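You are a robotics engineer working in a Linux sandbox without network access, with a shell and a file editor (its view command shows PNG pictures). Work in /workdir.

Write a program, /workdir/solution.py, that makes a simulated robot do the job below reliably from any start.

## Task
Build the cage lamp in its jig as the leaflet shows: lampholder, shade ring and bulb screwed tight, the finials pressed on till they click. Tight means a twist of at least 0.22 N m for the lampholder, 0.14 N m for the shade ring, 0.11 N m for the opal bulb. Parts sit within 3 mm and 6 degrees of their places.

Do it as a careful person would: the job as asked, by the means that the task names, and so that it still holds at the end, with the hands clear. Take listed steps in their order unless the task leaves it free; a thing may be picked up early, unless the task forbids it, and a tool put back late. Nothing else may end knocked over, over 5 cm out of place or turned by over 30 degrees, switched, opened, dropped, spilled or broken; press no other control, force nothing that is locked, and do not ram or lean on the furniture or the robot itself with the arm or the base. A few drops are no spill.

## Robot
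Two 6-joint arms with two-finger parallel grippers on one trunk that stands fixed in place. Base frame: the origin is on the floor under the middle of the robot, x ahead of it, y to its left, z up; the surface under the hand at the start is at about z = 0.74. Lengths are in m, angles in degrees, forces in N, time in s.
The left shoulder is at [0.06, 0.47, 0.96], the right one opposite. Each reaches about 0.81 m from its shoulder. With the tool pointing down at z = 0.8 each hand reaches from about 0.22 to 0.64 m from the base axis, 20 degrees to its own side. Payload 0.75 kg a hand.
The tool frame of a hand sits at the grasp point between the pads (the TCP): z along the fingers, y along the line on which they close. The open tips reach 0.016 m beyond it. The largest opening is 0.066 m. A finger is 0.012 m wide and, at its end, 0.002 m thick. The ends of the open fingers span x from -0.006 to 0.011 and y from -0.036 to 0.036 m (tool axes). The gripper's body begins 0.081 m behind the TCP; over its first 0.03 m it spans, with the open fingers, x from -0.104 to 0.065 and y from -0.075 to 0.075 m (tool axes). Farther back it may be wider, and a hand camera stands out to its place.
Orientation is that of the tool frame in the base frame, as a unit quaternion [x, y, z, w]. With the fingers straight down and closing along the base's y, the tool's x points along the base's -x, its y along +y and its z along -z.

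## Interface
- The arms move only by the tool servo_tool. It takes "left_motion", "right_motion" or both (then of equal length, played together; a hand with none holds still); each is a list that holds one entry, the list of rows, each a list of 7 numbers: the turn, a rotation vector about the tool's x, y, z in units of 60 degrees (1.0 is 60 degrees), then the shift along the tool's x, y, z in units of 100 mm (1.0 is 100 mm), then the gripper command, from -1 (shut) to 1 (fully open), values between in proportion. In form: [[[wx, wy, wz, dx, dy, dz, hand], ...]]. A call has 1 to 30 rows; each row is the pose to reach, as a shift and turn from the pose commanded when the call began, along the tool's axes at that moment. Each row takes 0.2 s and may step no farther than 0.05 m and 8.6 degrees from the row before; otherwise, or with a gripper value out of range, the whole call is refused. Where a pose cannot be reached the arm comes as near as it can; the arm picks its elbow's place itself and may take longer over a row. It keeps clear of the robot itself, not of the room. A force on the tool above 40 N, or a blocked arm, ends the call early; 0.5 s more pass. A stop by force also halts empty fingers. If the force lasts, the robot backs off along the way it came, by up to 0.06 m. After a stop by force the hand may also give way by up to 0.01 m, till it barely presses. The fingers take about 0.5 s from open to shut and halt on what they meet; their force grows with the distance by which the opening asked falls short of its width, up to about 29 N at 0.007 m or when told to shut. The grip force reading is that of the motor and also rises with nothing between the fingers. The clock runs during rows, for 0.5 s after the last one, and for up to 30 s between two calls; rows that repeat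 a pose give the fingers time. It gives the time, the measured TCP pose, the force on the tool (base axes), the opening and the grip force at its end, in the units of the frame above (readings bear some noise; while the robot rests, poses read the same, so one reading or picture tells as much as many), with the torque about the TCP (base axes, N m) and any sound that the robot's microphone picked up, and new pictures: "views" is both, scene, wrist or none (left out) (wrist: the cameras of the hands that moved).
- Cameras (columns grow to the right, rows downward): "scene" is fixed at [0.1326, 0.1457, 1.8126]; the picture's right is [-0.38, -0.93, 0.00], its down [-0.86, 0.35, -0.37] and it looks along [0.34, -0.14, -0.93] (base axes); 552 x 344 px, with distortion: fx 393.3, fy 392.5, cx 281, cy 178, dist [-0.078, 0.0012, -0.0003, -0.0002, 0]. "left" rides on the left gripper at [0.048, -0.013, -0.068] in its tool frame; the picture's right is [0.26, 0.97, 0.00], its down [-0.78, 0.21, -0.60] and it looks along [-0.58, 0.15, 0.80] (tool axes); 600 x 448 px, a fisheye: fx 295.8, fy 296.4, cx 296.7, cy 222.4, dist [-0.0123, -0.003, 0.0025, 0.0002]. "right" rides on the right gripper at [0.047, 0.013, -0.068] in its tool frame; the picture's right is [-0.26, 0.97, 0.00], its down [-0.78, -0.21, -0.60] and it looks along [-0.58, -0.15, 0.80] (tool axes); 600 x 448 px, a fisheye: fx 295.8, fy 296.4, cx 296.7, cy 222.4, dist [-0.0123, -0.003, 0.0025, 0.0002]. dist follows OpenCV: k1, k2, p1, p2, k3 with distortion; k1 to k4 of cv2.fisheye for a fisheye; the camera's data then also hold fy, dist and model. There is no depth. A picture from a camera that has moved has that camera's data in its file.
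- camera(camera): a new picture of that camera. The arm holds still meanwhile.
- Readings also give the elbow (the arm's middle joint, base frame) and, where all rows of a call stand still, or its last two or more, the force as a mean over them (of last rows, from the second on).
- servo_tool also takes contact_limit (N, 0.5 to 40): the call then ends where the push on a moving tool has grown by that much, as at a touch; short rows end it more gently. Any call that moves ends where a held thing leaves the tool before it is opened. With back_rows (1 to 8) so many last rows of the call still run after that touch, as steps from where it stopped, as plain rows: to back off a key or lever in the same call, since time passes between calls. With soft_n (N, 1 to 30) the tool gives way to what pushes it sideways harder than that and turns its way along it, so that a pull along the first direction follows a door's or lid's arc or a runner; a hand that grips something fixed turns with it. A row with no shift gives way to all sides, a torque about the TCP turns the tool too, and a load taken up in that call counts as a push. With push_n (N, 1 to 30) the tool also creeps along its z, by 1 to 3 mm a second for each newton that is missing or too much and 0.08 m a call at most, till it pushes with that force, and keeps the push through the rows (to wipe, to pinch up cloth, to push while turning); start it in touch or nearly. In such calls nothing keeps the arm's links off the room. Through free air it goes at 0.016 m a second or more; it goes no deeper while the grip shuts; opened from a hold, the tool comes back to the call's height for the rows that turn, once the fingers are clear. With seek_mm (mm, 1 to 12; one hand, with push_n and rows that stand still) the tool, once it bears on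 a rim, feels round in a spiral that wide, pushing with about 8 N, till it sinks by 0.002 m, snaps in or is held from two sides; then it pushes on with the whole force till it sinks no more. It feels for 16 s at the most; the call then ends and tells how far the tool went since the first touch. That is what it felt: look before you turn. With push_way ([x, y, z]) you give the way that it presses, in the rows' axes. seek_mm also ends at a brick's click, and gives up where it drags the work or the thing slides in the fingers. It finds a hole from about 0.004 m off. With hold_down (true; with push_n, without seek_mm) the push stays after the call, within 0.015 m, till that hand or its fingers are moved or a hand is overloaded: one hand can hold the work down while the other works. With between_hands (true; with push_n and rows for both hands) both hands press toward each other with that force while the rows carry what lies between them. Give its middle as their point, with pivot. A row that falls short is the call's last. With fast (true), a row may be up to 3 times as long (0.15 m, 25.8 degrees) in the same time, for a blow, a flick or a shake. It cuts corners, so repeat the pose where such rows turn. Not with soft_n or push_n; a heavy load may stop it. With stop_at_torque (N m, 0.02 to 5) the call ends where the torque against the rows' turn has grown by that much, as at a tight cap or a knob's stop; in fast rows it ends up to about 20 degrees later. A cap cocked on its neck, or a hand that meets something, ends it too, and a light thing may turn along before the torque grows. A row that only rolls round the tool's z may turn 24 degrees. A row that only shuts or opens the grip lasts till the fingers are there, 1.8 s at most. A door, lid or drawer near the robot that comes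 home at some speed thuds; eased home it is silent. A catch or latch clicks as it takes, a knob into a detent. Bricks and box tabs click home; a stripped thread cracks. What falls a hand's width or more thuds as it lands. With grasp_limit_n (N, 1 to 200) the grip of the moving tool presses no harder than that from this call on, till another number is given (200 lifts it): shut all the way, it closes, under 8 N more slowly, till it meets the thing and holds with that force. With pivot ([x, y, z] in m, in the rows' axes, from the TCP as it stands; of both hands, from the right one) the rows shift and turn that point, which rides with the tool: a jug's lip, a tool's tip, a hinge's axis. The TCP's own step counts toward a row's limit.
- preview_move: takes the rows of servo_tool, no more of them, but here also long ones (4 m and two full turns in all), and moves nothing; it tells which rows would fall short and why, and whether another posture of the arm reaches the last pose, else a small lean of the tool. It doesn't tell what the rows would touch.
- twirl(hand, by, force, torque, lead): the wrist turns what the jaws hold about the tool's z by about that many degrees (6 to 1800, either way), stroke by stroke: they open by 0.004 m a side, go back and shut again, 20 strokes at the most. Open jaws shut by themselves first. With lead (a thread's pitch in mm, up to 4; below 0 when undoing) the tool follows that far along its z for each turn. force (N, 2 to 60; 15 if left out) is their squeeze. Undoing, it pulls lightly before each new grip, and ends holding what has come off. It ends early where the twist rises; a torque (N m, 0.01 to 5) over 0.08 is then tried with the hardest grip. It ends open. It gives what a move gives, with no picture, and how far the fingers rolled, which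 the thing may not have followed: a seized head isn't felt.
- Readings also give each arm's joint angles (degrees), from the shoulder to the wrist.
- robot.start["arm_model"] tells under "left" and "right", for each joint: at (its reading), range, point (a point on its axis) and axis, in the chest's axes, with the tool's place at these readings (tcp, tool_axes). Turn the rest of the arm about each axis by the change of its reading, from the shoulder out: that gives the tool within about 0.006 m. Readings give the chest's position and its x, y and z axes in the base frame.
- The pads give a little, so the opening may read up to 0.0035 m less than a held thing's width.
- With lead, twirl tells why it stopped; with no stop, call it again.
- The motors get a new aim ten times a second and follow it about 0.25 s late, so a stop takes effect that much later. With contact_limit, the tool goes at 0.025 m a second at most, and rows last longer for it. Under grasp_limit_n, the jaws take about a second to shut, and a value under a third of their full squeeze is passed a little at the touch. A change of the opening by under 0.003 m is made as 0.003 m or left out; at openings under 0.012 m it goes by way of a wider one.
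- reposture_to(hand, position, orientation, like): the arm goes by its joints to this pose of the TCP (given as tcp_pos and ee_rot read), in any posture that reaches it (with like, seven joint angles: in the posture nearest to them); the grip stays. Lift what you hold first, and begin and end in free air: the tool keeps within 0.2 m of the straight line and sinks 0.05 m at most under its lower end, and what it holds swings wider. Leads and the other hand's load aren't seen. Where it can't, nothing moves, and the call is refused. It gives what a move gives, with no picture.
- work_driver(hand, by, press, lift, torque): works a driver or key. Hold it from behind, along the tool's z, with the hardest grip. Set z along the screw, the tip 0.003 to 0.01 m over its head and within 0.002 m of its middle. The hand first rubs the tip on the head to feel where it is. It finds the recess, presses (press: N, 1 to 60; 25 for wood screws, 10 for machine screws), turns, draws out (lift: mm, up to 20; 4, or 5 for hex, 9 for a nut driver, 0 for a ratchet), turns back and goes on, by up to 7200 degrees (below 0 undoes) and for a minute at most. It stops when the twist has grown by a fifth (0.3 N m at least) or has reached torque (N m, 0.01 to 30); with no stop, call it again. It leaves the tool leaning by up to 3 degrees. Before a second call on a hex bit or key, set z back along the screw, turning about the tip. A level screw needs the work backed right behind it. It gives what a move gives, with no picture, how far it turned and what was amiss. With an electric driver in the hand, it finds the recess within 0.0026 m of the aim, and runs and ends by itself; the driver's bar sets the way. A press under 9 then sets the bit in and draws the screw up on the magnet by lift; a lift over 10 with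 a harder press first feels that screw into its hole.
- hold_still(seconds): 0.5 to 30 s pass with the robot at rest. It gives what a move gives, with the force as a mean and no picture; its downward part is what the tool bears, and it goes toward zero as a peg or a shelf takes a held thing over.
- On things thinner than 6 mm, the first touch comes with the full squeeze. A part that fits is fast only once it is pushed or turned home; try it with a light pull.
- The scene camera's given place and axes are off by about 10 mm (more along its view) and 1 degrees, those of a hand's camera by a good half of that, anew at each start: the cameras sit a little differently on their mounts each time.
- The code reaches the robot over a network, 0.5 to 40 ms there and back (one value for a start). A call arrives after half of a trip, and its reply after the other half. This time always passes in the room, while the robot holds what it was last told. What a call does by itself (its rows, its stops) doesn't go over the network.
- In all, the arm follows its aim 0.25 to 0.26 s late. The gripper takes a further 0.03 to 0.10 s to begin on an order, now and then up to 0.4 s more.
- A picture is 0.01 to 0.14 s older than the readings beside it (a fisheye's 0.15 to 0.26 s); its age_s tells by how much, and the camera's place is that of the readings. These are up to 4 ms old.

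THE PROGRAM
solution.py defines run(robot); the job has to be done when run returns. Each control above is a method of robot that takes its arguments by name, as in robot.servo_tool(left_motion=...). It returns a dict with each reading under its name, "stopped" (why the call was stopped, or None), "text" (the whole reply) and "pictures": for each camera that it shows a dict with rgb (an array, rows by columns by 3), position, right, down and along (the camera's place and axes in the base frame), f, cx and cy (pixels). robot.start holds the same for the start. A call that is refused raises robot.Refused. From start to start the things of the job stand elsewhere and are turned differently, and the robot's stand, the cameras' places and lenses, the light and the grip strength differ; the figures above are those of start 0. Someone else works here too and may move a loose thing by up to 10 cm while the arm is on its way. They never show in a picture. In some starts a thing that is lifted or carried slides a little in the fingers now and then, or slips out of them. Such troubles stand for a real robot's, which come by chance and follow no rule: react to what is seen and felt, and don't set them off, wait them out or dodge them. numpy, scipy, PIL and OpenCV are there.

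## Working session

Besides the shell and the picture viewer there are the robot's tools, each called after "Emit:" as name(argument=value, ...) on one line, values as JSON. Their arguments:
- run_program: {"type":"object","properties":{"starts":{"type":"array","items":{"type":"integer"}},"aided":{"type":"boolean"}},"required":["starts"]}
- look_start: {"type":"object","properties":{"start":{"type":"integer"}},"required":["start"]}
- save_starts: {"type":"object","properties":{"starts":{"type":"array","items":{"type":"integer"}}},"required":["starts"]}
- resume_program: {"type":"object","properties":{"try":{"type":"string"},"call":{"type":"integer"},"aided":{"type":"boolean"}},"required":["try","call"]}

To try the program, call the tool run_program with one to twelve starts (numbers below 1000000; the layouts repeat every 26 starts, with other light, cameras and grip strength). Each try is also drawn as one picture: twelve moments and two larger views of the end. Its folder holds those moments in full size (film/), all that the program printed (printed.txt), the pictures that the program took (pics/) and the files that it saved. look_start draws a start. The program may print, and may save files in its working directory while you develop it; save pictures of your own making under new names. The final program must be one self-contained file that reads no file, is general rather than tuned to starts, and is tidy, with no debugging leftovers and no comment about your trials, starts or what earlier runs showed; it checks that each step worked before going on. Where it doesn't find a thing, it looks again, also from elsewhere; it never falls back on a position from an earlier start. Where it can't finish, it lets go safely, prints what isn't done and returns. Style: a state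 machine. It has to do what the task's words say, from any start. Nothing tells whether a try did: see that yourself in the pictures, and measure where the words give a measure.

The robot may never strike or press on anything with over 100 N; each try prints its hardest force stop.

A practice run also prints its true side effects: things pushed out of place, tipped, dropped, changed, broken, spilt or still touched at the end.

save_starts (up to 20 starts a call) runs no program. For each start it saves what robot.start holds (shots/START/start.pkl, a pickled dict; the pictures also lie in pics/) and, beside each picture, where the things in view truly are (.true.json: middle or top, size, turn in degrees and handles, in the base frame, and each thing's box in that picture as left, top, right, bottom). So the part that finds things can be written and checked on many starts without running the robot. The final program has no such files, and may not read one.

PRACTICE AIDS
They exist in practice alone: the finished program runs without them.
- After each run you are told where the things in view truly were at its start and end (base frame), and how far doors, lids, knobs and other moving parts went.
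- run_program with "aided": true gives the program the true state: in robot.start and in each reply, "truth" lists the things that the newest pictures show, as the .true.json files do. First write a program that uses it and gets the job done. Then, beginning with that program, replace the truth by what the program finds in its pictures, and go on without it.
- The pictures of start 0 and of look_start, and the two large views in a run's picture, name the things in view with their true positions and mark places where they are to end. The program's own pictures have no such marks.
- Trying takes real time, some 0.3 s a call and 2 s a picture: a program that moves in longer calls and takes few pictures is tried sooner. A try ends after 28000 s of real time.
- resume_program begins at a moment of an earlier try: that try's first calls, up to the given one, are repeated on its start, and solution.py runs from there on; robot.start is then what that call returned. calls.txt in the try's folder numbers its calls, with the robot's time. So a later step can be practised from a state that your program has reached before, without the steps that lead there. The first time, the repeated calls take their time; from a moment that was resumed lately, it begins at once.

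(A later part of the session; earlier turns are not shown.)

```bash
cd /workdir; cat src/a_head.py src/b_views.py
```

```text
"""Builds the cage lamp in its jig, as a state machine for the two-armed robot."""
from collections import Counter, namedtuple
from contextlib import suppress
from copy import copy
from functools import cache, cached_property
from itertools import product

import cv2
import numpy as np
from scipy.ndimage import gaussian_filter, map_coordinates, maximum_filter
from scipy.spatial import cKDTree
from scipy.spatial.distance import cdist
from scipy.spatial.transform import Rotation

TABLE = 0.74
UP = np.array([0.0, 0.0, 1.0])
SIDES = {"left": -1.0, "right": 1.0}
CHANCE = np.random.default_rng(0)
rad = np.radians
norm = np.linalg.norm


class Setback(Exception):
    """A step did not come out as it should."""


class Stopped(Setback):
    """A move ended before its last row."""


class Lost(Setback):
    """A part is not where it was thought to be."""


# ---------------------------------------------------------------- geometry

def unit(v):
    return v / np.maximum(norm(v, axis=-1, keepdims=True), 1e-12)


def wrap(angle, period=2 * np.pi):
    return (angle + period / 2) % period - period / 2


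def rot(axis, angle):
    """Rotation matrices about the x (0), y (1) or z (2) axis, for one angle or many."""
    angle = np.asarray(angle, float)
    i, j = (axis + 1) % 3, (axis + 2) % 3
    m = np.zeros(angle.shape + (3, 3))
    m[..., axis, axis] = 1
    m[..., i, i] = m[..., j, j] = np.cos(angle)
    m[..., j, i] = np.sin(angle)
    m[..., i, j] = -m[..., j, i]
    return m


def turn(rotvec):
    return Rotation.from_rotvec(rotvec).as_matrix()


def rotvec(matrix):
    return Rotation.from_matrix(matrix).as_rotvec()


def pose(place=(0, 0, 0), axes=np.eye(3)):
    """The matrices of one pose or many."""
    t = np.zeros(np.broadcast_shapes(np.shape(place)[:-1], axes.shape[:-2]) + (4, 4))
    t[..., :3, :3], t[..., :3, 3], t[..., 3, 3] = axes, place, 1
    return t


def inverse(t):
    return pose(-t[:3, :3].T @ t[:3, 3], t[:3, :3].T)


def apply(t, points):
    return np.asarray(points, float) @ t[:3, :3].T + t[:3, 3]


def shifted(t, by):
    return pose(t[..., :3, 3] + by, t[..., :3, :3])


def raised(t, height):
    return shifted(t, UP * height)


def backed(t, by):
    return shifted(t, -by * t[..., :3, 2])


def turned(t, vector, about):
    """The pose t after a turn by a rotation vector about a point."""
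    r = turn(vector)
    return pose(about + r @ (t[:3, 3] - about), r @ t[:3, :3])


def between(a, b, share):
    return pose(a[:3, 3] + share * (b[:3, 3] - a[:3, 3]),
                turn(share * rotvec(b[:3, :3] @ a[:3, :3].T)) @ a[:3, :3])


def apart(a, b):
    """Distance and angle between two poses."""
    return norm(a[:3, 3] - b[:3, 3]), norm(rotvec(a[:3, :3] @ b[:3, :3].T))


def heading(v):
    return np.arctan2(v[1], v[0])


def polar(radius, angle, z=0.0):
    radius, angle, z = np.broadcast_arrays(radius, angle, z)
    return np.stack([radius * np.cos(angle), radius * np.sin(angle), z], -1)


def tool_axes(yaw, lean=0.0, roll=0.0):
    """Fingers down and leaning toward yaw, the way that the hand's camera faces."""
    return rot(2, yaw) @ rot(1, -lean) @ np.diag([-1.0, 1.0, -1.0]) @ rot(2, roll)


# -------------------------------------------------------------- kinematics

UPPER_ARM = np.array([0.05955, 0.0, 0.3])
FOREARM = 0.3
HAND = 0.2


def shoulder(side):
    return np.array([0.06, -0.47 * SIDES[side], 0.96])


def chain(side, q):
    """Elbow, wrist, TCP and tool axes for joint angles q (one set or many)."""
    s, q = SIDES[side], np.asarray(q)
    r = rot(2, s * q[..., 0]) @ rot(1, q[..., 1])
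    elbow = shoulder(side) + r @ UPPER_ARM
    r = r @ rot(1, q[..., 2])
    wrist = elbow + FOREARM * r[..., 2]
    r = r @ rot(2, s * q[..., 3]) @ rot(1, q[..., 4]) @ rot(2, s * q[..., 5])
    return elbow, wrist, wrist + HAND * r[..., 2], r


def forward(side, q):
    return pose(*chain(side, q)[2:])


def backward(side, t):
    """Joint angles for tool poses t, elbow up and wrist bent down; NaN beyond reach."""
    s = SIDES[side]
    w = t[..., :3, 3] - HAND * t[..., :3, 2] - shoulder(side)
    upper, crank = norm(UPPER_ARM), np.arctan2(UPPER_ARM[0], UPPER_ARM[2])
    cos = ((w * w).sum(-1) - upper ** 2 - FOREARM ** 2) / (2 * upper * FOREARM)
    bend = np.arccos(np.where(np.abs(cos) <= 1, cos, np.nan))
    swing = np.arctan2(w[..., 1], w[..., 0])
    rise = (np.arctan2(np.hypot(w[..., 0], w[..., 1]), w[..., 2])
            - np.arctan2(FOREARM * np.sin(bend), upper + FOREARM * cos))
    m = np.swapaxes(rot(2, swing) @ rot(1, rise + bend), -1, -2) @ t[..., :3, :3]
    return np.stack([s * swing, rise - crank, bend + crank,
                     s * np.arctan2(m[..., 1, 2], m[..., 0, 2]),
                     np.arccos(np.clip(m[..., 2, 2], -1, 1)),
                     s * np.arctan2(m[..., 2, 1], -m[..., 2, 0])], -1)


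# ------------------------------------------------------------- calibration

class Linkage:
    """One arm as it truly is. Its errors: joint offsets, tilt and shift of its foot, and
    turn and shift of its camera."""

    SPREAD = np.r_[rad([1, 1, 1, 3, 3, 3, 0.5, 0.5]), [0.003] * 3, rad([0.7] * 3), [0.008] * 3]

    def __init__(self, side):
        self.side = side
        self.errors = np.zeros(len(self.SPREAD))
        self.mount = None

    def foot(self, errors=None):
        e = self.errors if errors is None else errors
        return shifted(turned(np.eye(4), np.r_[e[6:8], 0], shoulder(self.side)), e[8:11])

    def tool(self, q, errors=None):
        """The true pose of the tool at the joint readings q."""
        e = self.errors if errors is None else errors
        return self.foot(e) @ forward(self.side, q + e[:6])

    def joints(self, t):
        """The joint readings at which the tool truly has the poses t."""
        return backward(self.side, inverse(self.foot()) @ t) - self.errors[:6]

    def lens(self, errors=None):
        e = self.errors if errors is None else errors
        return pose(self.mount[:3, 3] + e[14:], turn(e[11:14]) @ self.mount[:3, :3])

    def camera(self, q, errors=None):
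        return self.tool(q, errors) @ self.lens(errors)


def told_pose(reply, side):
    return pose(reply[side + "_tcp_pos"], Rotation.from_quat(reply[side + "_ee_rot"]).as_matrix())


def told_camera(picture):
    axes = np.array([picture["right"], picture["down"], picture["along"]]).T
    return pose(picture["position"], Rotation.from_matrix(axes).as_matrix())


class View:
    """A picture of a hand's fisheye camera, with the place that it was taken from and the
    parts of the robot that stand in it."""

    def __init__(self, arm, picture):
        self.linkage, self.picture, self.width = arm.linkage, picture, arm.width
        self.other = arm.other.spheres(loaded=False)
        self.rgb = np.asarray(picture["rgb"], np.float32)
        self.focal = np.array([picture["f"], picture["fy"]])
        self.middle = np.array([picture["cx"], picture["cy"]])
        self.nudge = np.zeros(6)
        self.locate()

    def locate(self):
        link = self.linkage
        self.q = backward(link.side, told_camera(self.picture) @ inverse(link.mount))
        t = link.camera(self.q)
        self.camera = pose(t[:3, 3] + self.nudge[:3], turn(self.nudge[3:]) @ t[:3, :3])
        self.eye = self.camera[:3, 3]
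        self.tool = self.camera @ inverse(link.lens())
        self.robot = np.vstack([placed(self.tool, fingers(self.width)), self.other])

    def project(self, points):
        c = (points - self.eye) @ self.camera[:3, :3]
        r = np.hypot(c[..., 0], c[..., 1]) + 1e-12
        angle = np.arctan2(r, c[..., 2])
        bent = angle * np.polyval(np.r_[self.picture["dist"][3::-1], 1], np.minimum(angle, 1.3) ** 2)
        return c[..., :2] * (bent / r)[..., None] * self.focal + self.middle

    def inside(self, pixels, border=3):
        size = np.array(self.rgb.shape[1::-1])
        return (((pixels > border) & (pixels < size - 1 - border)).all(-1)
                & (norm((pixels - self.middle) / self.focal, axis=-1) < 1.03))

    @cached_property
    def free(self):
        """An image that is 1 where the robot is not in the way."""
        free = np.ones(self.rgb.shape[:2], np.uint8)
        rays, radii = self.robot[:, :3] - self.eye, self.robot[:, 3]
        far = norm(rays, axis=1)
        ahead = (rays @ self.camera[:3, 2] > 0.2 * far) & (far > radii)
        for pixel, size in zip(self.project(self.robot[ahead, :3]), np.arcsin(radii[ahead] / far[ahead])):
            cv2.circle(free, np.int32(pixel), int(1.1 * size * self.focal[0] + 6), 0, -1)
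        return free

    def blanked(self, spheres):
        """This view with the spheres blanked out like the robot."""
        view = copy(self)
        view.robot = np.vstack([self.robot, spheres])
        vars(view).pop("free", None)
        return view

    def shows(self, pixels):
        return self.inside(pixels) & (sample(self.free, pixels) > 0)

    @cached_property
    def tint(self):
        """The picture as lightness, redness and yellowness against the table's colour, and how much darker a thin line is than its sides."""
        pixels = self.project(np.stack(np.meshgrid(np.arange(0.28, 0.72, 0.01), np.arange(-0.55, 0.4, 0.01), TABLE), -1))
        shown, logs = self.shows(pixels), np.log(self.rgb + 10)
        table = sample(logs, pixels[shown]) if shown.any() else logs[self.free > 0]
        tint = (logs - np.median(table, 0)) @ np.float32([[1 / 3, 1, 0.5], [1 / 3, -1, 0.5], [1 / 3, 0, -1]])
        return np.dstack([tint, cv2.morphologyEx(tint[..., 0], cv2.MORPH_BLACKHAT, np.ones((15, 15)))])


def sample(image, pixels):
    """The image's values at any array of pixel places."""
    flat = np.asarray(pixels, np.float32).reshape(-1, 2)
    count = len(flat)
    flat = np.vstack([flat, np.zeros((512 - count % 512, 2), np.float32)]).reshape(-1, 512, 2)
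    values = cv2.remap(image, flat, None, cv2.INTER_LINEAR, borderMode=cv2.BORDER_REPLICATE)
    return values.reshape((-1,) + image.shape[2:])[:count].reshape(pixels.shape[:-1] + image.shape[2:])


def blur(image, sigma):
    return cv2.GaussianBlur(image, (0, 0), sigma)


class Grain:
    """The wood grain of the table top as one view shows it from straight above."""

    CORNER, EXTENT, HALF = np.array([0.14, -0.7]), np.array([0.62, 1.3]), 11

    def __init__(self, view, cell, raised_things):
        self.view, self.cell = view, cell
        cells = np.indices((self.EXTENT / cell).astype(int)).transpose(1, 2, 0)
        points = self.place(cells)
        pixels = view.project(points)
        red = blur(view.rgb[..., 0], 1.2)
        bright = cv2.erode(np.float32(red > 0.6 * np.percentile(red, 75)), np.ones((7, 7)))
        smear = ((points - view.eye) ** 2).sum(-1) / (view.eye[2] - TABLE) / view.focal[0]
        good = np.float32((sample(bright, pixels) > 0.99) & view.inside(pixels) & (smear < 2.2 * cell))
        for corners in raised_things:
            below = corners[corners[:, 2] < view.eye[2] - 0.01] - view.eye
            shadow = view.eye[:2] + below[:, :2] * (TABLE - view.eye[2]) / below[:, 2:]
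            outline = cv2.convexHull(np.int32((shadow - self.CORNER) / cell)[:, ::-1].copy())
            cv2.fillConvexPoly(good, outline, 0)
        light = sample(np.log(view.rgb[..., 1:].mean(-1) + 10), pixels) * good
        fine, broad = (blur(light, s) / (blur(good, s) + 1e-6) for s in (1, 4))
        self.image = np.tanh((fine - broad) / 0.04) * good
        self.whole = cv2.erode(good, np.ones((2 * self.HALF + 1,) * 2), borderValue=0) > 0
        self.richness = cv2.cornerMinEigenVal(self.image, 2 * self.HALF - 3)

    def place(self, cells):
        flat = self.CORNER + self.cell * cells
        return np.concatenate([flat, np.full(flat.shape[:-1] + (1,), TABLE)], -1)

    def shared(self, other):
        return np.argwhere((self.whole & other.whole)[::self.HALF, ::self.HALF]) * self.HALF

    def matches(self, other, reach, most=70):
        """Rays of both cameras to the same bits of grain, and how sharply each bit is set."""
        h, far = self.HALF, self.HALF + reach
        spots = self.shared(other)
        spots = spots[((spots >= far) & (spots < np.array(self.image.shape) - far)).all(1)]
        found = []
        for i, j in spots[np.argsort(-self.richness[tuple(spots.T)])[:most]]:
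            score = cv2.matchTemplate(other.image[i - far:i + far + 1, j - far:j + far + 1],
                                      self.image[i - h:i + h + 1, j - h:j + h + 1], cv2.TM_CCOEFF_NORMED)
            _, top, _, (x, y) = cv2.minMaxLoc(score)
            if top < 0.72 or min(x, y) == 0 or max(x, y) == 2 * reach:
                continue
            n = score[y - 1:y + 2, x - 1:x + 2]
            skew = (n[0, 2] + n[2, 0] - n[2, 2] - n[0, 0]) / 4
            bend = np.array([[2 * top - n[0, 1] - n[2, 1], skew], [skew, 2 * top - n[1, 0] - n[1, 2]]])
            sharp, ways = np.linalg.eigh(bend)
            if sharp[0] < 0.002:
                continue
            part = np.linalg.solve(bend, [n[2, 1] - n[0, 1], n[1, 2] - n[1, 0]]) / 2
            if np.abs(part).max() < 1.2:
                weight = ways * np.sqrt(np.maximum(sharp - 0.01, 1e-4) / (1.02 - top)) @ ways.T
                found.append(np.r_[i, j, i + y - reach + part[0], j + x - reach + part[1], weight.ravel()])
        found = np.reshape(found, (-1, 8))
        return (apply(inverse(self.view.camera), self.place(found[:, :2])),
                apply(inverse(other.view.camera), self.place(found[:, 2:4])),
                found[:, 4:].reshape(-1, 2, 2) / self.cell)


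def table_hits(cameras, rays):
    """Where the rays meet the table, and how that changes with each camera's pose."""
    eye, way = cameras[:, :3, 3], np.einsum("nij,nj->ni", cameras[:, :3, :3], rays)
    way = way * (TABLE - eye[:, 2:]) / way[:, 2:]
    slide = np.concatenate([np.tile(np.eye(2), (len(way), 1, 1)), -way[:, :2, None] / way[:, 2:, None]], 2)
    return (eye + way)[:, :2], np.concatenate([slide, np.cross(way[:, None], slide)], 2)


def camera_slopes(view):
    """How a view's camera pose changes with its arm's errors."""
    link, step = view.linkage, 1e-5
    now = link.camera(view.q)
    then = [link.camera(view.q, link.errors + step * e) for e in np.eye(len(link.errors))]
    return np.array([np.r_[t[:3, 3] - now[:3, 3], rotvec(t[:3, :3] @ now[:3, :3].T)] for t in then]).T / step


def calibrate(views, cell, reach, raised_things=()):
    """Sets both arms' errors so that all views agree on the table's grain.
    Returns the number of agreeing bits of grain for each view."""
    grains = [Grain(v, cell, raised_things) for v in views]
    pairs = {(i, j): a.matches(b, reach) for j, b in enumerate(grains) for i, a in enumerate(grains[:j])}
    first, second = (np.concatenate([np.full(len(m[0]), k[n]) for k, m in pairs.items()]) for n in (0, 1))
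    rays_a, rays_b, weight = (np.concatenate([m[n] for m in pairs.values()]) for n in range(3))
    links = sorted({v.linkage for v in views}, key=lambda link: link.side)
    size, count = len(Linkage.SPREAD), len(views)
    spread = np.concatenate([Linkage.SPREAD for _ in links] + [[0.0003] * 3 + [0.001] * 3] * count)
    rows = np.arange(len(first))
    for scale in np.maximum(0.3, 0.5 * reach * 0.65 ** np.arange(12)):
        cameras = np.array([v.camera for v in views])
        hit_a, slope_a = table_hits(cameras[first], rays_a)
        hit_b, slope_b = table_hits(cameras[second], rays_b)
        miss = np.einsum("nij,nj->ni", weight, hit_a - hit_b)
        slopes = np.zeros((len(miss), count, 2, 6))
        for index, slope in ((first, slope_a), (second, -slope_b)):
            slopes[rows, index] = weight @ slope
            slopes[rows, index, :, 2] -= miss / (2 * (cameras[index, 2, 3:] - TABLE))
        trust = 0.3 / scale / (1 + (miss ** 2).sum(1) / scale ** 2)
        slopes = (slopes * trust[:, None, None, None]).transpose(0, 2, 1, 3).reshape(-1, 6 * count)
        share = np.hstack([np.zeros((6 * count, size * len(links))), np.eye(6 * count)])
        for n, view in enumerate(views):
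            k = links.index(view.linkage)
            share[6 * n:6 * n + 6, size * k:size * (k + 1)] = camera_slopes(view)
        now = np.concatenate([link.errors for link in links] + [v.nudge for v in views])
        now -= np.linalg.solve(share.T @ (slopes.T @ slopes) @ share + np.diag(spread ** -2),
                               share.T @ (slopes.T @ (miss * trust[:, None]).ravel()) + now / spread ** 2)
        for k, link in enumerate(links):
            link.errors = now[size * k:size * (k + 1)]
        for view, nudge in zip(views, now[size * len(links):].reshape(-1, 6)):
            view.nudge = nudge
            view.locate()
    agreed = norm(miss, axis=1) < 0.4
    return np.bincount(np.r_[first[agreed], second[agreed]], minlength=count)
```

```bash
cd /workdir; cat src/k_job.py
```

```text
# ------------------------------------------------------------ state machine

class Job:
    """Each state is a method that does one piece of the work and returns the next state."""

    PATIENCE = 8

    def __init__(self, robot, cell=None):
        self.cell = cell or Cell(robot)
        self.carries, self.tidied, self.setbacks = [], [], Counter()
        self.wanted, self.turner, self.lost = next(iter(ASSEMBLY)), None, False
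        self.goes = self.presses = 0

    def run(self, state):
        while state:
            state = self.step(state)

    def step(self, state):
        try:
            return state()
        except (Setback, self.cell.robot.Refused) as setback:
            print(f"{state.__name__}: {setback}")
            self.setbacks[len(self.cell.fitted)] += 1
            self.lost = isinstance(setback, Lost)
            return self.recover if self.failures < self.PATIENCE + 3 else self.finish

    @property
    def failures(self):
        """How often the present step has gone wrong."""
        return self.setbacks[len(self.cell.fitted)]

    @property
    def carry(self):
        return self.carries[0]

    @property
    def loose(self):
        """The parts of the wanted kind that are not fitted yet."""
        return [thing for thing in self.cell.named(self.wanted) if not thing.seat]

    def survey(self):
        """Looks over the table."""
        cell = self.cell
        for arm in cell.arms:
            arm.take_aim()
        cell.take_stock(cell.scan(0.004 * self.failures))
        return self.tidy

    def tidy(self):
        """Moves parts away from the jig that the growing lamp would put out of reach."""
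        cell, order = self.cell, list(ASSEMBLY)
        lamp = finished_lamp(cell.jig)
        for thing in cell.things:
            if (thing.name in order[order.index(self.wanted) + 1:] and not thing.seat and thing not in self.tidied
                    and norm((thing.middle - cell.jig.middle)[:2]) < 0.19):
                self.tidied.append(thing)
                earlier = order[:order.index(thing.name)]
                gone = [thing] + [other for other in cell.things if other.name in earlier]
                obstacles = Obstacles(np.vstack([cell.spheres(gone)] + [part.spheres() for part in lamp if part.name in earlier]))
                if min(thing.grips.costs_at(arm, thing.place, LIFT, obstacles).min() for arm in cell.arms) > 1.8:
                    self.carries = Carrier(cell, [thing]).put_aside()
                    if self.carries:
                        return self.fetch
        return self.choose

    def choose(self):
        """Picks the leaflet's next step and plans its carries."""
        cell, self.carries, self.turner = self.cell, [], None
        if self.failures >= self.PATIENCE:
            return self.finish
        for self.wanted in ASSEMBLY:
            seats = seats_for(self.wanted, cell.fitted)
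            if seats:
                if not self.loose:
                    return self.search_table
                fallen = [thing for thing in self.loose if thing.name == "rib" and thing.place[2, 2] < 0.95]
                self.carries = fallen and Carrier(cell, fallen).plan(seats[0]) or Carrier(cell, self.loose).plan(seats[0])
                return self.fetch if self.carries else self.nudge
        return self.finish

    def nudge(self):
        """Pushes a part along the table that cannot be taken where it lies, and looks where it has gone."""
        cell, thing = self.cell, self.loose[0]
        arm, start, end, place = Pusher(cell, thing).plan()
        arm.move_fingers(0)
        cell.go(arm, arm.joints(backed(start, STAND_OFF)), arm.joints([start, end]))
        with suppress(Stopped):
            for tool in (start, end):
                arm.slide(raised(tool, -0.003), 0.008)
        arm.slide(backed(between(arm.tool, start, 0.1), STAND_OFF))
        thing.place = place
        cell.relocate(thing)
        raise Setback(f"the {thing.name} had to be pushed into the open")

    def fetch(self):
        """Brings the hand in front of the thing and looks whether it is still there."""
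        cell, carry = self.cell, self.carry
        arm, thing, tool = carry.arm, carry.thing, carry.thing.place @ carry.hold
        arm.opening = opening_for(carry.width)
        cell.go(arm, arm.joints(arm.before(tool)), arm.joints([tool, raised(tool, cell.lift_for(thing))]))
        if arm.other.load:
            views = [cell.look(arm), cell.look(arm.other)]
            fit = cell.fit_load(arm.other, views, lambda slack: cell.measure([Guess([thing], 1.2 * slack)], views, 0.0016))
        else:
            fit = cell.measure([Guess([thing], resting(thing.name, 0.002))], [cell.look(arm)])
        if fit.support[thing] < LIKELY:
            raise Lost(f"the {thing.name} is not where it was")
        thing.place = shifted(fit.places[thing], fit.drifts[0])
        return self.grasp

    def grasp(self):
        """Closes the fingers on the thing and lifts it, or takes it over from the other hand."""
        cell, carry = self.cell, self.carry
        arm, thing, place, giver = carry.arm, carry.thing, carry.thing.place, carry.arm.other
        if giver.load:
            giver.grip = inverse(giver.tool) @ place
        arm.settle(place @ carry.hold, thing.middle, 0.0015, 0.002)
        if underside(placed(place @ carry.hold, fingers(0))) < TABLE + 0.0025:  # A flat thing needs the tips on the table.
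            arm.slide(raised(place @ carry.hold, -0.004), 0.005)
        arm.move_fingers(0)
        cell.heard = ""
        if not max(carry.width - 0.005, 0.002) < arm.width < carry.width + 0.003:
            raise Lost(f"the fingers missed the {thing.name}")
        lift = cell.lift_for(thing)
        arm.take(thing, inverse(arm.tool) @ place)
        carry.square_up()
        if giver.load:
            giver.let_go(giver.held)
        else:
            arm.slide(raised(arm.tool, lift))
        return self.bring

    def bring(self):
        """Carries the thing to a point over its seat, or to where the other hand takes it."""
        cell, carry, arm = self.cell, self.carry, self.carry.arm
        if len(self.carries) > 1:
            cell.go(arm, arm.joints(carry.tool(0)))
            self.carries.pop(0)
            return self.fetch
        cell.go(arm, arm.joints(carry.tool(carry.seat.entry + HOVER)), arm.joints([carry.tool(0), arm.before(carry.tool(0))]))
        self.goes = self.presses = 0
        return self.align if carry.seat.base else self.set_down

    def set_down(self):
        """Leaves the thing on the table."""
        carry = self.carry
        carry.arm.slide(carry.tool(-0.003), 0.008)
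        carry.arm.let_go(carry.width)
        carry.thing.place = carry.goal
        return self.tidy

    def align(self):
        """Measures the held part against the lamp: from its own hand, and from the other one at as many sides as it takes."""
        cell, carry, arm = self.cell, self.carry, self.carry.arm
        spared = arm.spheres(arm.joints([carry.tool(0), arm.before(carry.tool(0))]), OPEN).reshape(-1, 4)
        views = [cell.look(arm)]
        for _ in range(3):
            more = cell.watch(arm.other, carry.landmarks(), spared, beside=views)
            if more or len(views) == 1:
                views += more
                cell.gauge_load(carry, views, 1 + 0.3 * (self.goes > 0) + min(self.failures, 3) / 3)
            if not more or norm(carry.doubt) < (0.0004 if self.failures else 0.0006):
                break
        return self.probe if carry.thing.name in LIGHT else self.insert

    def insert(self):
        """Lowers a firmly held part past each rim on its way and onto its seat, by feel."""
        carry, name = self.carry, self.carry.thing.name
        for rim in carry.seat.rims:
            for go in range(6):
                if not carry.past(rim):
                    carry.try_rim(rim, go, self.failures)
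            if not carry.past(rim):
                raise Setback(f"the {name} did not go in")
        if not carry.sink_to(THREADS[name].travel if name in THREADS else 0):
            raise Setback(f"the {name} did not go all the way down")
        return self.screw if name in THREADS else self.release

    def probe(self):
        """Has one go at the seat with a part that may swing in the fingers."""
        carry = self.carry
        carry.try_rim(carry.seat.entry, self.goes, self.failures)
        self.goes += 1
        return self.lower if carry.past(carry.seat.entry) else self.back_off

    def lower(self):
        """Lowers that part all the way, and looks whether it has gone in or has only swung aside."""
        cell, carry = self.cell, self.carry
        for step in (0.009, 0.013):
            carry.ease_down(step)
            cell.gauge_load(carry, [cell.look(arm) for arm in cell.arms], 1.3)
            if carry.offset > 0.004 or not carry.past(carry.seat.entry):
                break
            if carry.thing.name == "finial":
                return self.press
            if carry.height < (0.0065 if carry.thing.name == "hoop" else 0.003):
                return self.release
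        return self.back_off

    def back_off(self):
        """Lifts the part after a miss, so that it springs back in the pads."""
        self.carry.withdraw()
        if self.goes > 3:
            raise Setback(f"the {self.carry.thing.name} did not go in")
        return self.align

    def press(self):
        """Presses the finial down, harder each time, until it is heard to click."""
        carry, (force, wiggle) = self.carry, PRESSES[self.presses]
        self.presses += 1
        with suppress(Stopped):
            carry.arm.press(carry.tool(carry.height), carry.thing.middle, force, wiggle)
        if "snap" in self.cell.heard or "click" in self.cell.heard:
            return self.leave
        if carry.arm.emptied or self.presses == len(PRESSES):
            raise Setback("the finial did not click")
        return self.lower

    def screw(self):
        """Leaves the part on its thread and takes the best grip for turning."""
        cell, carry = self.cell, self.carry
        self.turner = turner = Turner(cell, carry.thing, carry.seat, self.turner.turns if self.turner else 0.0)
        if carry.arm.load:
            carry.arm.let_go(carry.width)
        carry.thing.place, arm = turner.place, turner.arm
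        arm.opening = opening_for(turner.width)
        cell.go(arm, arm.joints(arm.before(turner.tool(0))), arm.joints(turner.sweep(0, turner.steps)))
        arm.slide(turner.tool(0))
        return self.tighten

    def tighten(self):
        """Gives the part one more stroke; it has to get tight after about the turns that its thread has."""
        turner, thing = self.turner, self.carry.thing
        turner.stroke()
        if not turner.tight:
            if turner.turns > turner.thread.turns + 3:
                raise Lost(f"the {thing.name} does not get tight")
            return self.tighten
        if turner.turns < turner.thread.turns - 1.5:
            raise Setback(f"the {thing.name} jams on its thread")
        return self.leave

    def leave(self):
        """Lets go of a part that is fast."""
        hand, carry = self.turner or self.carry, self.carries.pop()
        carry.thing.sit_on(carry.seat)
        hand.arm.let_go(hand.width)
        return self.choose

    def release(self):
        """Leaves the part on its seat."""
        self.carry.arm.let_go(self.carry.width)
        return self.verify

    def verify(self):
        """Looks whether the part sits on its seat; if it seems not to, looks again from elsewhere."""
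        cell, carry, thing = self.cell, self.carry, self.carry.thing
        views = [cell.look(arm) for arm in cell.arms]
        for arm in (*cell.arms, None):
            if cell.perch(thing, carry.goal, carry.seat.rims, views) > LIKELY and carry.height < 0.004:
                thing.sit_on(carry.seat)
                return self.choose
            if arm:
                views = views[-2:] + cell.watch(arm, carry.landmarks(), beside=views[-1:])
        raise Lost(f"the {thing.name} is not on its seat")

    def recover(self):
        """Frees the hands from whatever they met, and goes on with what they still hold."""
        cell = self.cell
        if not self.carries:
            return self.choose if cell.things else self.survey
        for arm in cell.arms:
            if arm.emptied:
                arm.load, self.lost = None, True
        carry, arm = self.carry, (self.turner or self.carry).arm
        if not arm.load and norm(arm.tool[:3, 3] - carry.thing.middle) < carry.thing.shape.radius + 0.02:
            arm.troubles.append(arm.q)
            arm.let_go(carry.width)
        if not cell.holder:
            return self.search if self.lost else self.screw if self.turner else self.choose
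        if carry.at_seat and arm.load:
            carry.withdraw()
        return self.replan

    def replan(self):
        """Finds another way with the held part: to its seat, or to the table, from where it is taken anew."""
        cell, arm, name = self.cell, self.cell.holder, self.carry.thing.name
        arm.troubles.append(arm.q)
        carrier = Carrier(cell, [arm.load])
        onward = name == self.wanted and self.failures < self.PATIENCE and (self.failures % 3 or name in HANDED)
        plan = onward and carrier.plan(seats_for(name, cell.fitted)[0]) or carrier.put_aside()
        if plan:
            self.carries = plan
            return self.bring
        cell.lay_down(arm)
        return self.search

    def search(self):
        """Looks for a lost part: on the lamp if it was there, and then on the table."""
        cell, carry, thing = self.cell, self.carry, self.carry.thing
        place = thing.place
        if carry.at_seat:
            views = [view for arm in cell.arms for view in cell.watch(arm, carry.landmarks())]
            if cell.perch(thing, carry.goal, carry.seat.rims, views) > SURE:
                return self.choose
        thing.place, self.carries = place, []
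        cell.relocate(thing)
        return self.tidy

    def search_table(self):
        """Looks all over the table for the part that is wanted next."""
        if not self.cell.find_more(self.wanted, self.cell.scan(0.04 + 0.004 * self.failures)):
            raise Setback(f"no {self.wanted} was found")
        return self.choose

    def finish(self):
        """Clears the hands and tells what is not done."""
        cell = self.cell
        for arm in cell.arms:
            with suppress(Setback, cell.robot.Refused):
                if arm.load:
                    cell.lay_down(arm)
                cell.go(arm, posture(arm.side, *PARK))
        undone = KIT - Counter(thing.name for thing in cell.fitted)
        print("Not fitted: " + ", ".join(f"{count} x {name}" for name, count in undone.items()) if undone else "The lamp is built.")


def run(robot):
    job = Job(robot)
    job.run(job.survey)
```

```bash
cd /workdir; cat src/j_cell.py
```

```text
# -------------------------------------------------------------------- cell

# Poses of a hand over the table: x, distance to its own side, z, and inward yaw and lean.
SURVEY = [(0.44, 0.42, 1.06, -5, -8), (0.42, 0.52, 1.04, 80, 10), (0.5, 0.39, 1.04, 50, -20), (0.46, 0.24, 1.07, 20, 0),
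          (0.42, 0.25, 1.04, -25, -25), (0.38, 0.10, 1.04, -70, -12), (0.29, 0.14, 1.04, 5, -5), (0.42, 0.06, 1.03, 45, 25)]
PARK = (0.27, 0.42, 1.07, 20, 0)
STEM = ("cord grip", "hub", "lampholder", "shade ring", "bulb")


def posture(side, x, y, z, yaw, lean):
    s = SIDES[side]
    return backward(side, pose([x, -s * y, z], tool_axes(s * rad(yaw), rad(lean))))


class Cell:
    """The robot and what it knows of the things on the table."""

    def __init__(self, robot):
        self.robot, self.things, self.heard = robot, [], ""
        self.floor, self.sway = 0.96, np.eye(4)
        self.arms = [Arm(self, side) for side in SIDES]
        for arm in self.arms:
            arm.read(robot.start)
            arm.linkage.mount = inverse(told_pose(robot.start, arm.side)) @ told_camera(robot.start["pictures"][arm.side])

    def call(self, name, **arguments):
        reply = getattr(self.robot, name)(**arguments)
        for arm in self.arms:
            arm.read(reply)
        self.heard += reply["text"]
        return reply

    def look(self, arm):
        return View(arm, self.robot.camera(camera=arm.side)["pictures"][arm.side])

    def named(self, name):
        return [thing for thing in self.things if thing.name == name]

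    @property
    def jig(self):
        return self.named("jig")[0]

    @property
    def fitted(self):
        return self.named("jig") + [thing for thing in self.things if thing.seat]

    @property
    def holder(self):
        return next((arm for arm in self.arms if arm.load), None)

    def spheres(self, without=()):
        return np.vstack([BODY] + [thing.spheres() for thing in self.things if thing not in without])

    def lift_for(self, thing):
        """How far a thing has to rise to come free."""
        for seat in seats_for(thing.name, self.fitted):
            off = apply(inverse(seat.place), thing.place[:3, 3])
            if norm(off[:2]) < 0.015:
                return max(seat.entry + HOVER - off[2], 0.003)
        return LIFT

    def brink(self, points):
        """How far points lie beyond the part of the table on which a thing would stay if it fell."""
        x, y, _ = np.moveaxis(apply(inverse(self.jig.place), points), -1, 0)
        return np.maximum(-0.11 - x, np.abs(y) - 0.45).clip(0)

    def free_spots(self, radius):
        """Clear places on the table that both hands reach, best first."""
        spots = apply(self.jig.place, np.stack(np.meshgrid(np.arange(-0.19, 0.12, 0.02), np.arange(-0.3, 0.4, 0.02), 0), -1).reshape(-1, 3))
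        room = np.minimum(cKDTree(self.spheres()[:, :2]).query(spots[:, :2])[0], 0.11 - self.brink(spots) + 0.02) - radius
        reach = np.max([norm(spots[:, :2] - shoulder(side)[:2], axis=1) for side in SIDES], 0)
        costs = np.maximum(reach, 0.58) - np.minimum(room, 0.07) - 0.7 * np.minimum(norm(spots - self.jig.place[:3, 3], axis=1), 0.2)
        return [pose(spots[k]) for k in np.argsort(costs) if room[k] > 0.03 and spots[k, 0] > SLAB[0] + 0.1]

    def path_to(self, arm, goal, margin=0.022):
        without = [own.load for own in self.arms]
        return route(arm, goal, Obstacles(np.vstack([self.spheres(without), arm.other.spheres()]), self.floor), margin)

    def go(self, arm, goal, then=()):
        """Takes an arm to a posture. The other arm makes room for that and for the postures to follow."""
        other, idle = arm.other, posture(arm.other.side, *PARK)
        movable = not other.load and travel(other.q, idle) > 0.03
        crowded = Obstacles(other.spheres(), 0).gaps(arm.spheres(np.array([goal, *then]))).min() < 0.02
        path = None if crowded and movable else self.path_to(arm, goal)
        if path is None and movable:
            self.go_alone(other, idle)
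        self.go_alone(arm, goal, path)

    def go_alone(self, arm, goal, path=None):
        for margin in (0.022, 0.018, 0.008, 0.002):
            path = self.path_to(arm, goal, margin) if path is None else path
        if path is None:
            arm.troubles.append(goal)
            raise Setback(f"no path was found for the {arm.side} arm")
        arm.follow(path, 0.035 if arm.load else 0.045)
        arm.arrive(goal)

    def lay_down(self, arm):
        """Lowers the load to the table just as it hangs in the fingers, and lets it go."""
        thing, clutter = arm.load, Obstacles(self.spheres([arm.load]), 0)
        drop = underside(arm.spheres()) - TABLE
        for spot, yaw in product(self.free_spots(min(thing.shape.radius, 0.06))[::3], SIXTHS):
            tool = shifted(turned(arm.tool, yaw * UP, thing.middle), np.r_[spot[:2, 3] - thing.middle[:2], -drop])
            postures = arm.linkage.joints(np.array([raised(tool, 0.02), tool, arm.before(tool)]))
            if arm.strain(postures).max() < 2 and clutter.gaps(arm.spheres(postures)).min() > 0.015:
                self.go(arm, postures[0])
                arm.slide(tool)
                return arm.let_go(arm.held)
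        raise Setback(f"there is no room to put the {thing.name} down")

    def watch(self, arm, points, spared=NOTHING, **wishes):
        """Views of the points by an empty hand that keeps clear of the spared spheres: one, or none."""
        screens = np.vstack([self.spheres(), arm.other.spheres(loaded=False)])
        for _, goal in viewpoints(arm, points, Obstacles(np.vstack([screens, spared])), screens, **wishes)[:4]:
            with suppress(Stopped):
                if travel(goal, arm.q) < 0.001:
                    if arm.opening < OPEN:
                        arm.move_fingers(OPEN)
                    return [self.look(arm)]
                path = self.path_to(arm, goal)
                if path is not None:
                    arm.opening = OPEN
                    self.go_alone(arm, goal, path)
                    return [self.look(arm)]
        return []

    def measure(self, guesses, views, drift=0.001, landmarks=()):
        return Fit(guesses, views, lambda thing: self.spheres([thing]), drift, landmarks)

    def sway_lamp(self, sway):
        for thing in self.fitted[1:]:
            thing.place = sway @ inverse(self.sway) @ thing.place
        self.sway = sway

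    def gauge(self, ways, views):
        """Measures things, each within its ways, against the jig and the lamp, or against the hoop once that is on.
        The lamp may sway a little, and it may have turned for good in its socket."""
        self.sway_lamp(np.eye(4))
        jig, guesses = self.jig, [Guess([thing], ways[thing]) for thing in ways]
        hoop = [thing for thing in self.named("hoop") if thing.seat]
        if hoop:
            return self.measure(guesses + [Guess(hoop, freedom(0.001, 0.3, 1))], views, 0.002, hoop)
        stem = [thing for thing in self.fitted if thing.name in STEM]
        cage = [] if seats_for("rib", self.fitted) else [thing for thing in self.named("rib") if thing.seat]
        guesses.append(Guess([jig]))
        if stem:
            guesses.append(Guess(stem + cage, np.hstack([swings(stem[0], jig.middle, np.eye(3), (0.4, 0.4, 2)), freedom(0.0003)])))
        fit = self.measure(guesses, views, 0.0016, [jig] + stem + cage)
        self.sway_lamp(guesses[-1].move)
        self.sway = self.sway @ turned(np.eye(4), -rotvec(self.sway[:3, :3]) * UP, jig.middle)
        return fit

    def fit_load(self, arm, views, fit_within):
        """Fits a load within its slack. If it is not plain to see there, looks for it wherever it can
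        have slid and swung to between the pads."""
        thing, grip, fit = arm.load, arm.grip, fit_within(arm.slack())
        if fit.support[thing] < PLAIN_TO_SEE:
            spheres, slides = self.spheres([thing]), np.linspace(-0.03, 0.03, 9)
            slips = [*product(slides, slides, range(-24, 25, 12)), *product(slides[3:6], slides[3:6], np.r_[-120:-30:14, 36:121:14])]
            grips = [pose((x, 0, z), rot(1, rad(swing))) @ grip for x, z, swing in slips]
            _, place = likeliest(try_guess(thing.name, arm.tool @ other, 1.6 * arm.slack(), views, spheres, 0.0016)
                                 for other in grips if norm(apply(other, thing.shape.beads)[:, ::2], axis=1).min() < 0.012)
            arm.take(thing, inverse(arm.tool) @ place)
            if fit_within(arm.slack()).support[thing] > fit.support[thing] + 0.08:
                raise Setback(f"the {thing.name} has slid in the fingers")
            arm.take(thing, grip)
        if fit.support[thing] < LIKELY:
            raise Setback(f"the {thing.name} is not seen in the hand")
        return fit

    def gauge_load(self, carry, views, leeway):
        """Measures how a part sits in the fingers and, for a finial, how its rib leans."""
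        arm, thing, base, ways = carry.arm, carry.thing, carry.seat.base, {}
        if thing.name == "rib":
            carry.square_up()
        if base.name == "rib":
            base.sit_on(base.seat)
            ways[base] = swings(base, base.place[:3, 3], base.place[:3, :3], (0.6, 0.3, 1.5))
        fit = self.fit_load(arm, views, lambda slack: self.gauge({thing: leeway * slack, **ways}, views))
        if base in ways:
            base.place = fit.places[base]
        arm.take(thing, inverse(arm.tool) @ fit.places[thing])
        carry.doubt = fit.doubt(thing, base, carry.mouth(carry.seat.entry))

    def perch(self, thing, seat_place, rims, views):
        """Puts a part where the views show it best: on its seat, or caught on a rim over it. Returns the support."""
        found = []
        for height in (0, *rims):
            thing.place = seat_place @ pose(height * UP)
            fit = self.gauge({thing: seated(thing)}, views)
            found.append((fit.support[thing], fit.places[thing]))
            if fit.support[thing] > PLAIN_TO_SEE:
                break
        support, thing.place = likeliest(found)
        return support

    def chart(self, views, near=None, bounds=(-0.23, 0.33, -0.65, 0.65)):
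        """A chart of the table within bounds about the jig, or of its part near a point."""
        corners = apply(self.jig.place, oblong(*bounds, 0))[:, :2]
        low, high = corners.min(0), corners.max(0)
        return Chart(views, low, high) if near is None else Chart(views, *(np.clip(near[:2], low, high) + [[-0.2], [0.2]]))

    def candidates(self, name, chart, levels, most, ways):
        """Poses for a kind of thing that is not placed yet, each with its support, best first."""
        spheres, stands = self.spheres(), self.named("racks") + [self.jig]
        taken, under = cKDTree(self.spheres(stands)[:, :2]), cKDTree(np.vstack([t.spheres()[:, :2] for t in stands]))

        def allowed(point):
            on_stand = under.query(point[:2])[0] < (0.008 if point[2] < TABLE + 0.005 else 0.006 + shape_of(name).radius / 2)
            return taken.query(point[:2])[0] > 0.008 and on_stand == (point[2] > TABLE + 0.005)

        found = [likeliest(try_guess(name, guess, ways, chart.views, spheres) for guess in group)
                 for group in chart.guesses(name, levels, most, allowed)]
        return sorted(found, key=lambda fit: -fit[0] * (0.85 + 0.15 * fit[1][2, 2]))

    def leaning(self, name, views, near, places):
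        """Poses, each with its support, for a kind of thing that may lean on others: like some given places or,
        if it is thin and dark, any. So much freedom fits by chance, and it takes some of the support away."""
        spheres, ways = self.spheres(), freedom(0.003, 3.5, 3.5, 0.003)
        if name in ("rib", "hoop"):
            known = self.spheres(self.named("racks") + [self.jig])
            chart = self.chart([view.blanked(known) for view in views], near, (-0.23, 0.22, -0.5, 0.52))
            places = places + chart.leaning_guesses(name, 6)
        found = [try_guess(name, try_guess(name, place, ways, views, spheres)[1], ways, views, spheres) for place in places]
        return [(support - 0.12, place) for support, place in found]

    def adopt(self, name, found, count=1, least=SURE):
        """Adds things at the best of the found poses that are sure enough and apart."""
        for support, place in found:
            thing = Thing(name, place)
            if (support > least and len(self.named(name)) < count
                    and all(norm(thing.middle - like.middle) > 0.014 for like in self.named(name))):
                self.things.append(thing)

    def look_round(self, point):
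        """Views of the table about a point, from above and from several sides."""
        points = np.r_[point[:2], TABLE + 0.02] + np.vstack([ring(0.04, 0, 6), ring(0.1, 0, 12)])
        spared = balls(-120, 120, -120, 120, 0, 100, 50) + np.r_[point[:2], TABLE, 0]
        arm, views = min(self.arms, key=lambda arm: norm(shoulder(arm.side) - point)), []
        for _ in range(3):
            views += self.watch(arm, points, spared, far=0.24, dip=rad(55), beside=views)
        return views

    def find_more(self, name, views, near=None):
        """Looks for one more thing of a kind: near a point, or all over the table and then closer
        at doubtful places. Tells whether it was found."""
        if not views:
            return False
        count = len(self.named(name)) + 1
        found = self.candidates(name, self.chart(views, near), [0, 0.012, 0.024], 6, resting(name, 0.004))
        if all(support < PLAIN_TO_SEE for support, _ in found):
            found = sorted(found + self.leaning(name, views, near, [place for _, place in found[:3]]), key=lambda fit: -fit[0])
        self.adopt(name, found, count)
        doubtful = [place[:3, 3] for _, place in found[:2] if near is None]
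        return len(self.named(name)) == count or any(self.find_more(name, self.look_round(spot), spot) for spot in doubtful)

    def relocate(self, thing):
        """Forgets a thing and looks for it anew: around its last place, and failing that all over the table."""
        self.things.remove(thing)
        if not self.find_more(thing.name, self.look_round(thing.middle), thing.middle):
            self.find_more(thing.name, self.scan(0.04))

    def scan(self, rise=0.0):
        """Views of the whole table from both hands."""
        left, right = self.arms
        views = []
        for arm, stops in ((right, SURVEY[::-1]), (left, SURVEY)):
            arm.opening = OPEN
            for x, y, z, yaw, lean in stops:
                goal = posture(arm.side, x, y, z + rise, yaw, lean + 200 * rise)
                if Obstacles(self.spheres()).gaps(arm.spheres(goal)).min() > 0.02:
                    with suppress(Setback):
                        self.go(arm, goal)
                        views.append(self.look(arm))
        return views

    def take_stock(self, views):
        """Calibrates the arms on views of the whole table, and finds the jig, the racks, the leaflet and the parts."""
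        calibrate(views, 0.002, 20)
        calibrate(views, 0.0015, 6)
        self.adopt("jig", sorted((try_guess("jig", guess, freedom(0.004, spin=1.5), views, NOTHING)
                                  for guess in Chart(views, (0.25, -0.4), (0.7, 0.7)).jig_guesses()), key=lambda fit: -fit[0]))
        if not self.things:
            raise Setback("the jig was not found")
        jig, racks = self.jig, Thing("racks", self.jig.place)
        calibrate(views, 0.00125, 3, [apply(jig.place, corners.reshape(-1, 3) / 1000) for corners in RAISED])
        racks.place = self.measure([Guess([racks], freedom(0.002, spin=0.7))], views).places[racks]
        jig.place = try_guess("jig", racks.place, freedom(0.001), views, NOTHING)[1]
        self.things.append(racks)
        chart, home = self.chart(views), racks.place
        self.adopt("leaflet", self.candidates("leaflet", chart, [0], 2, freedom(0.012, 1, 2)), least=0)
        self.adopt("rib", [try_guess("rib", home @ t, freedom(0.002, 1, 2, 0.001), views, self.spheres()) for t in RIB_HOMES], 6, LIKELY)
        self.adopt("cord grip", [try_guess("cord grip", home @ GRIP_HOME, freedom(0.002, 1, 5), views, self.spheres())], 1, LIKELY)
        self.adopt("bulb", [try_guess("bulb", home @ BULB_HOME, freedom(0.002, 2, lift=0.002), views, self.spheres())])
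        for name, height in (("hub", 0), ("hoop", 0.012), ("collar", 0), ("shade ring", 0.024), ("sleeve", 0), ("bulb", 0),
                             ("lampholder", 0.024), ("finial", 0)):
            if not self.named(name):
                self.adopt(name, self.candidates(name, chart, [height], 2 + 4 * KIT[name] // 3, resting(name, 0.004)), KIT[name])
        self.floor = TABLE
        for name in (KIT - Counter(thing.name for thing in self.things)).elements():
            self.find_more(name, views)
```

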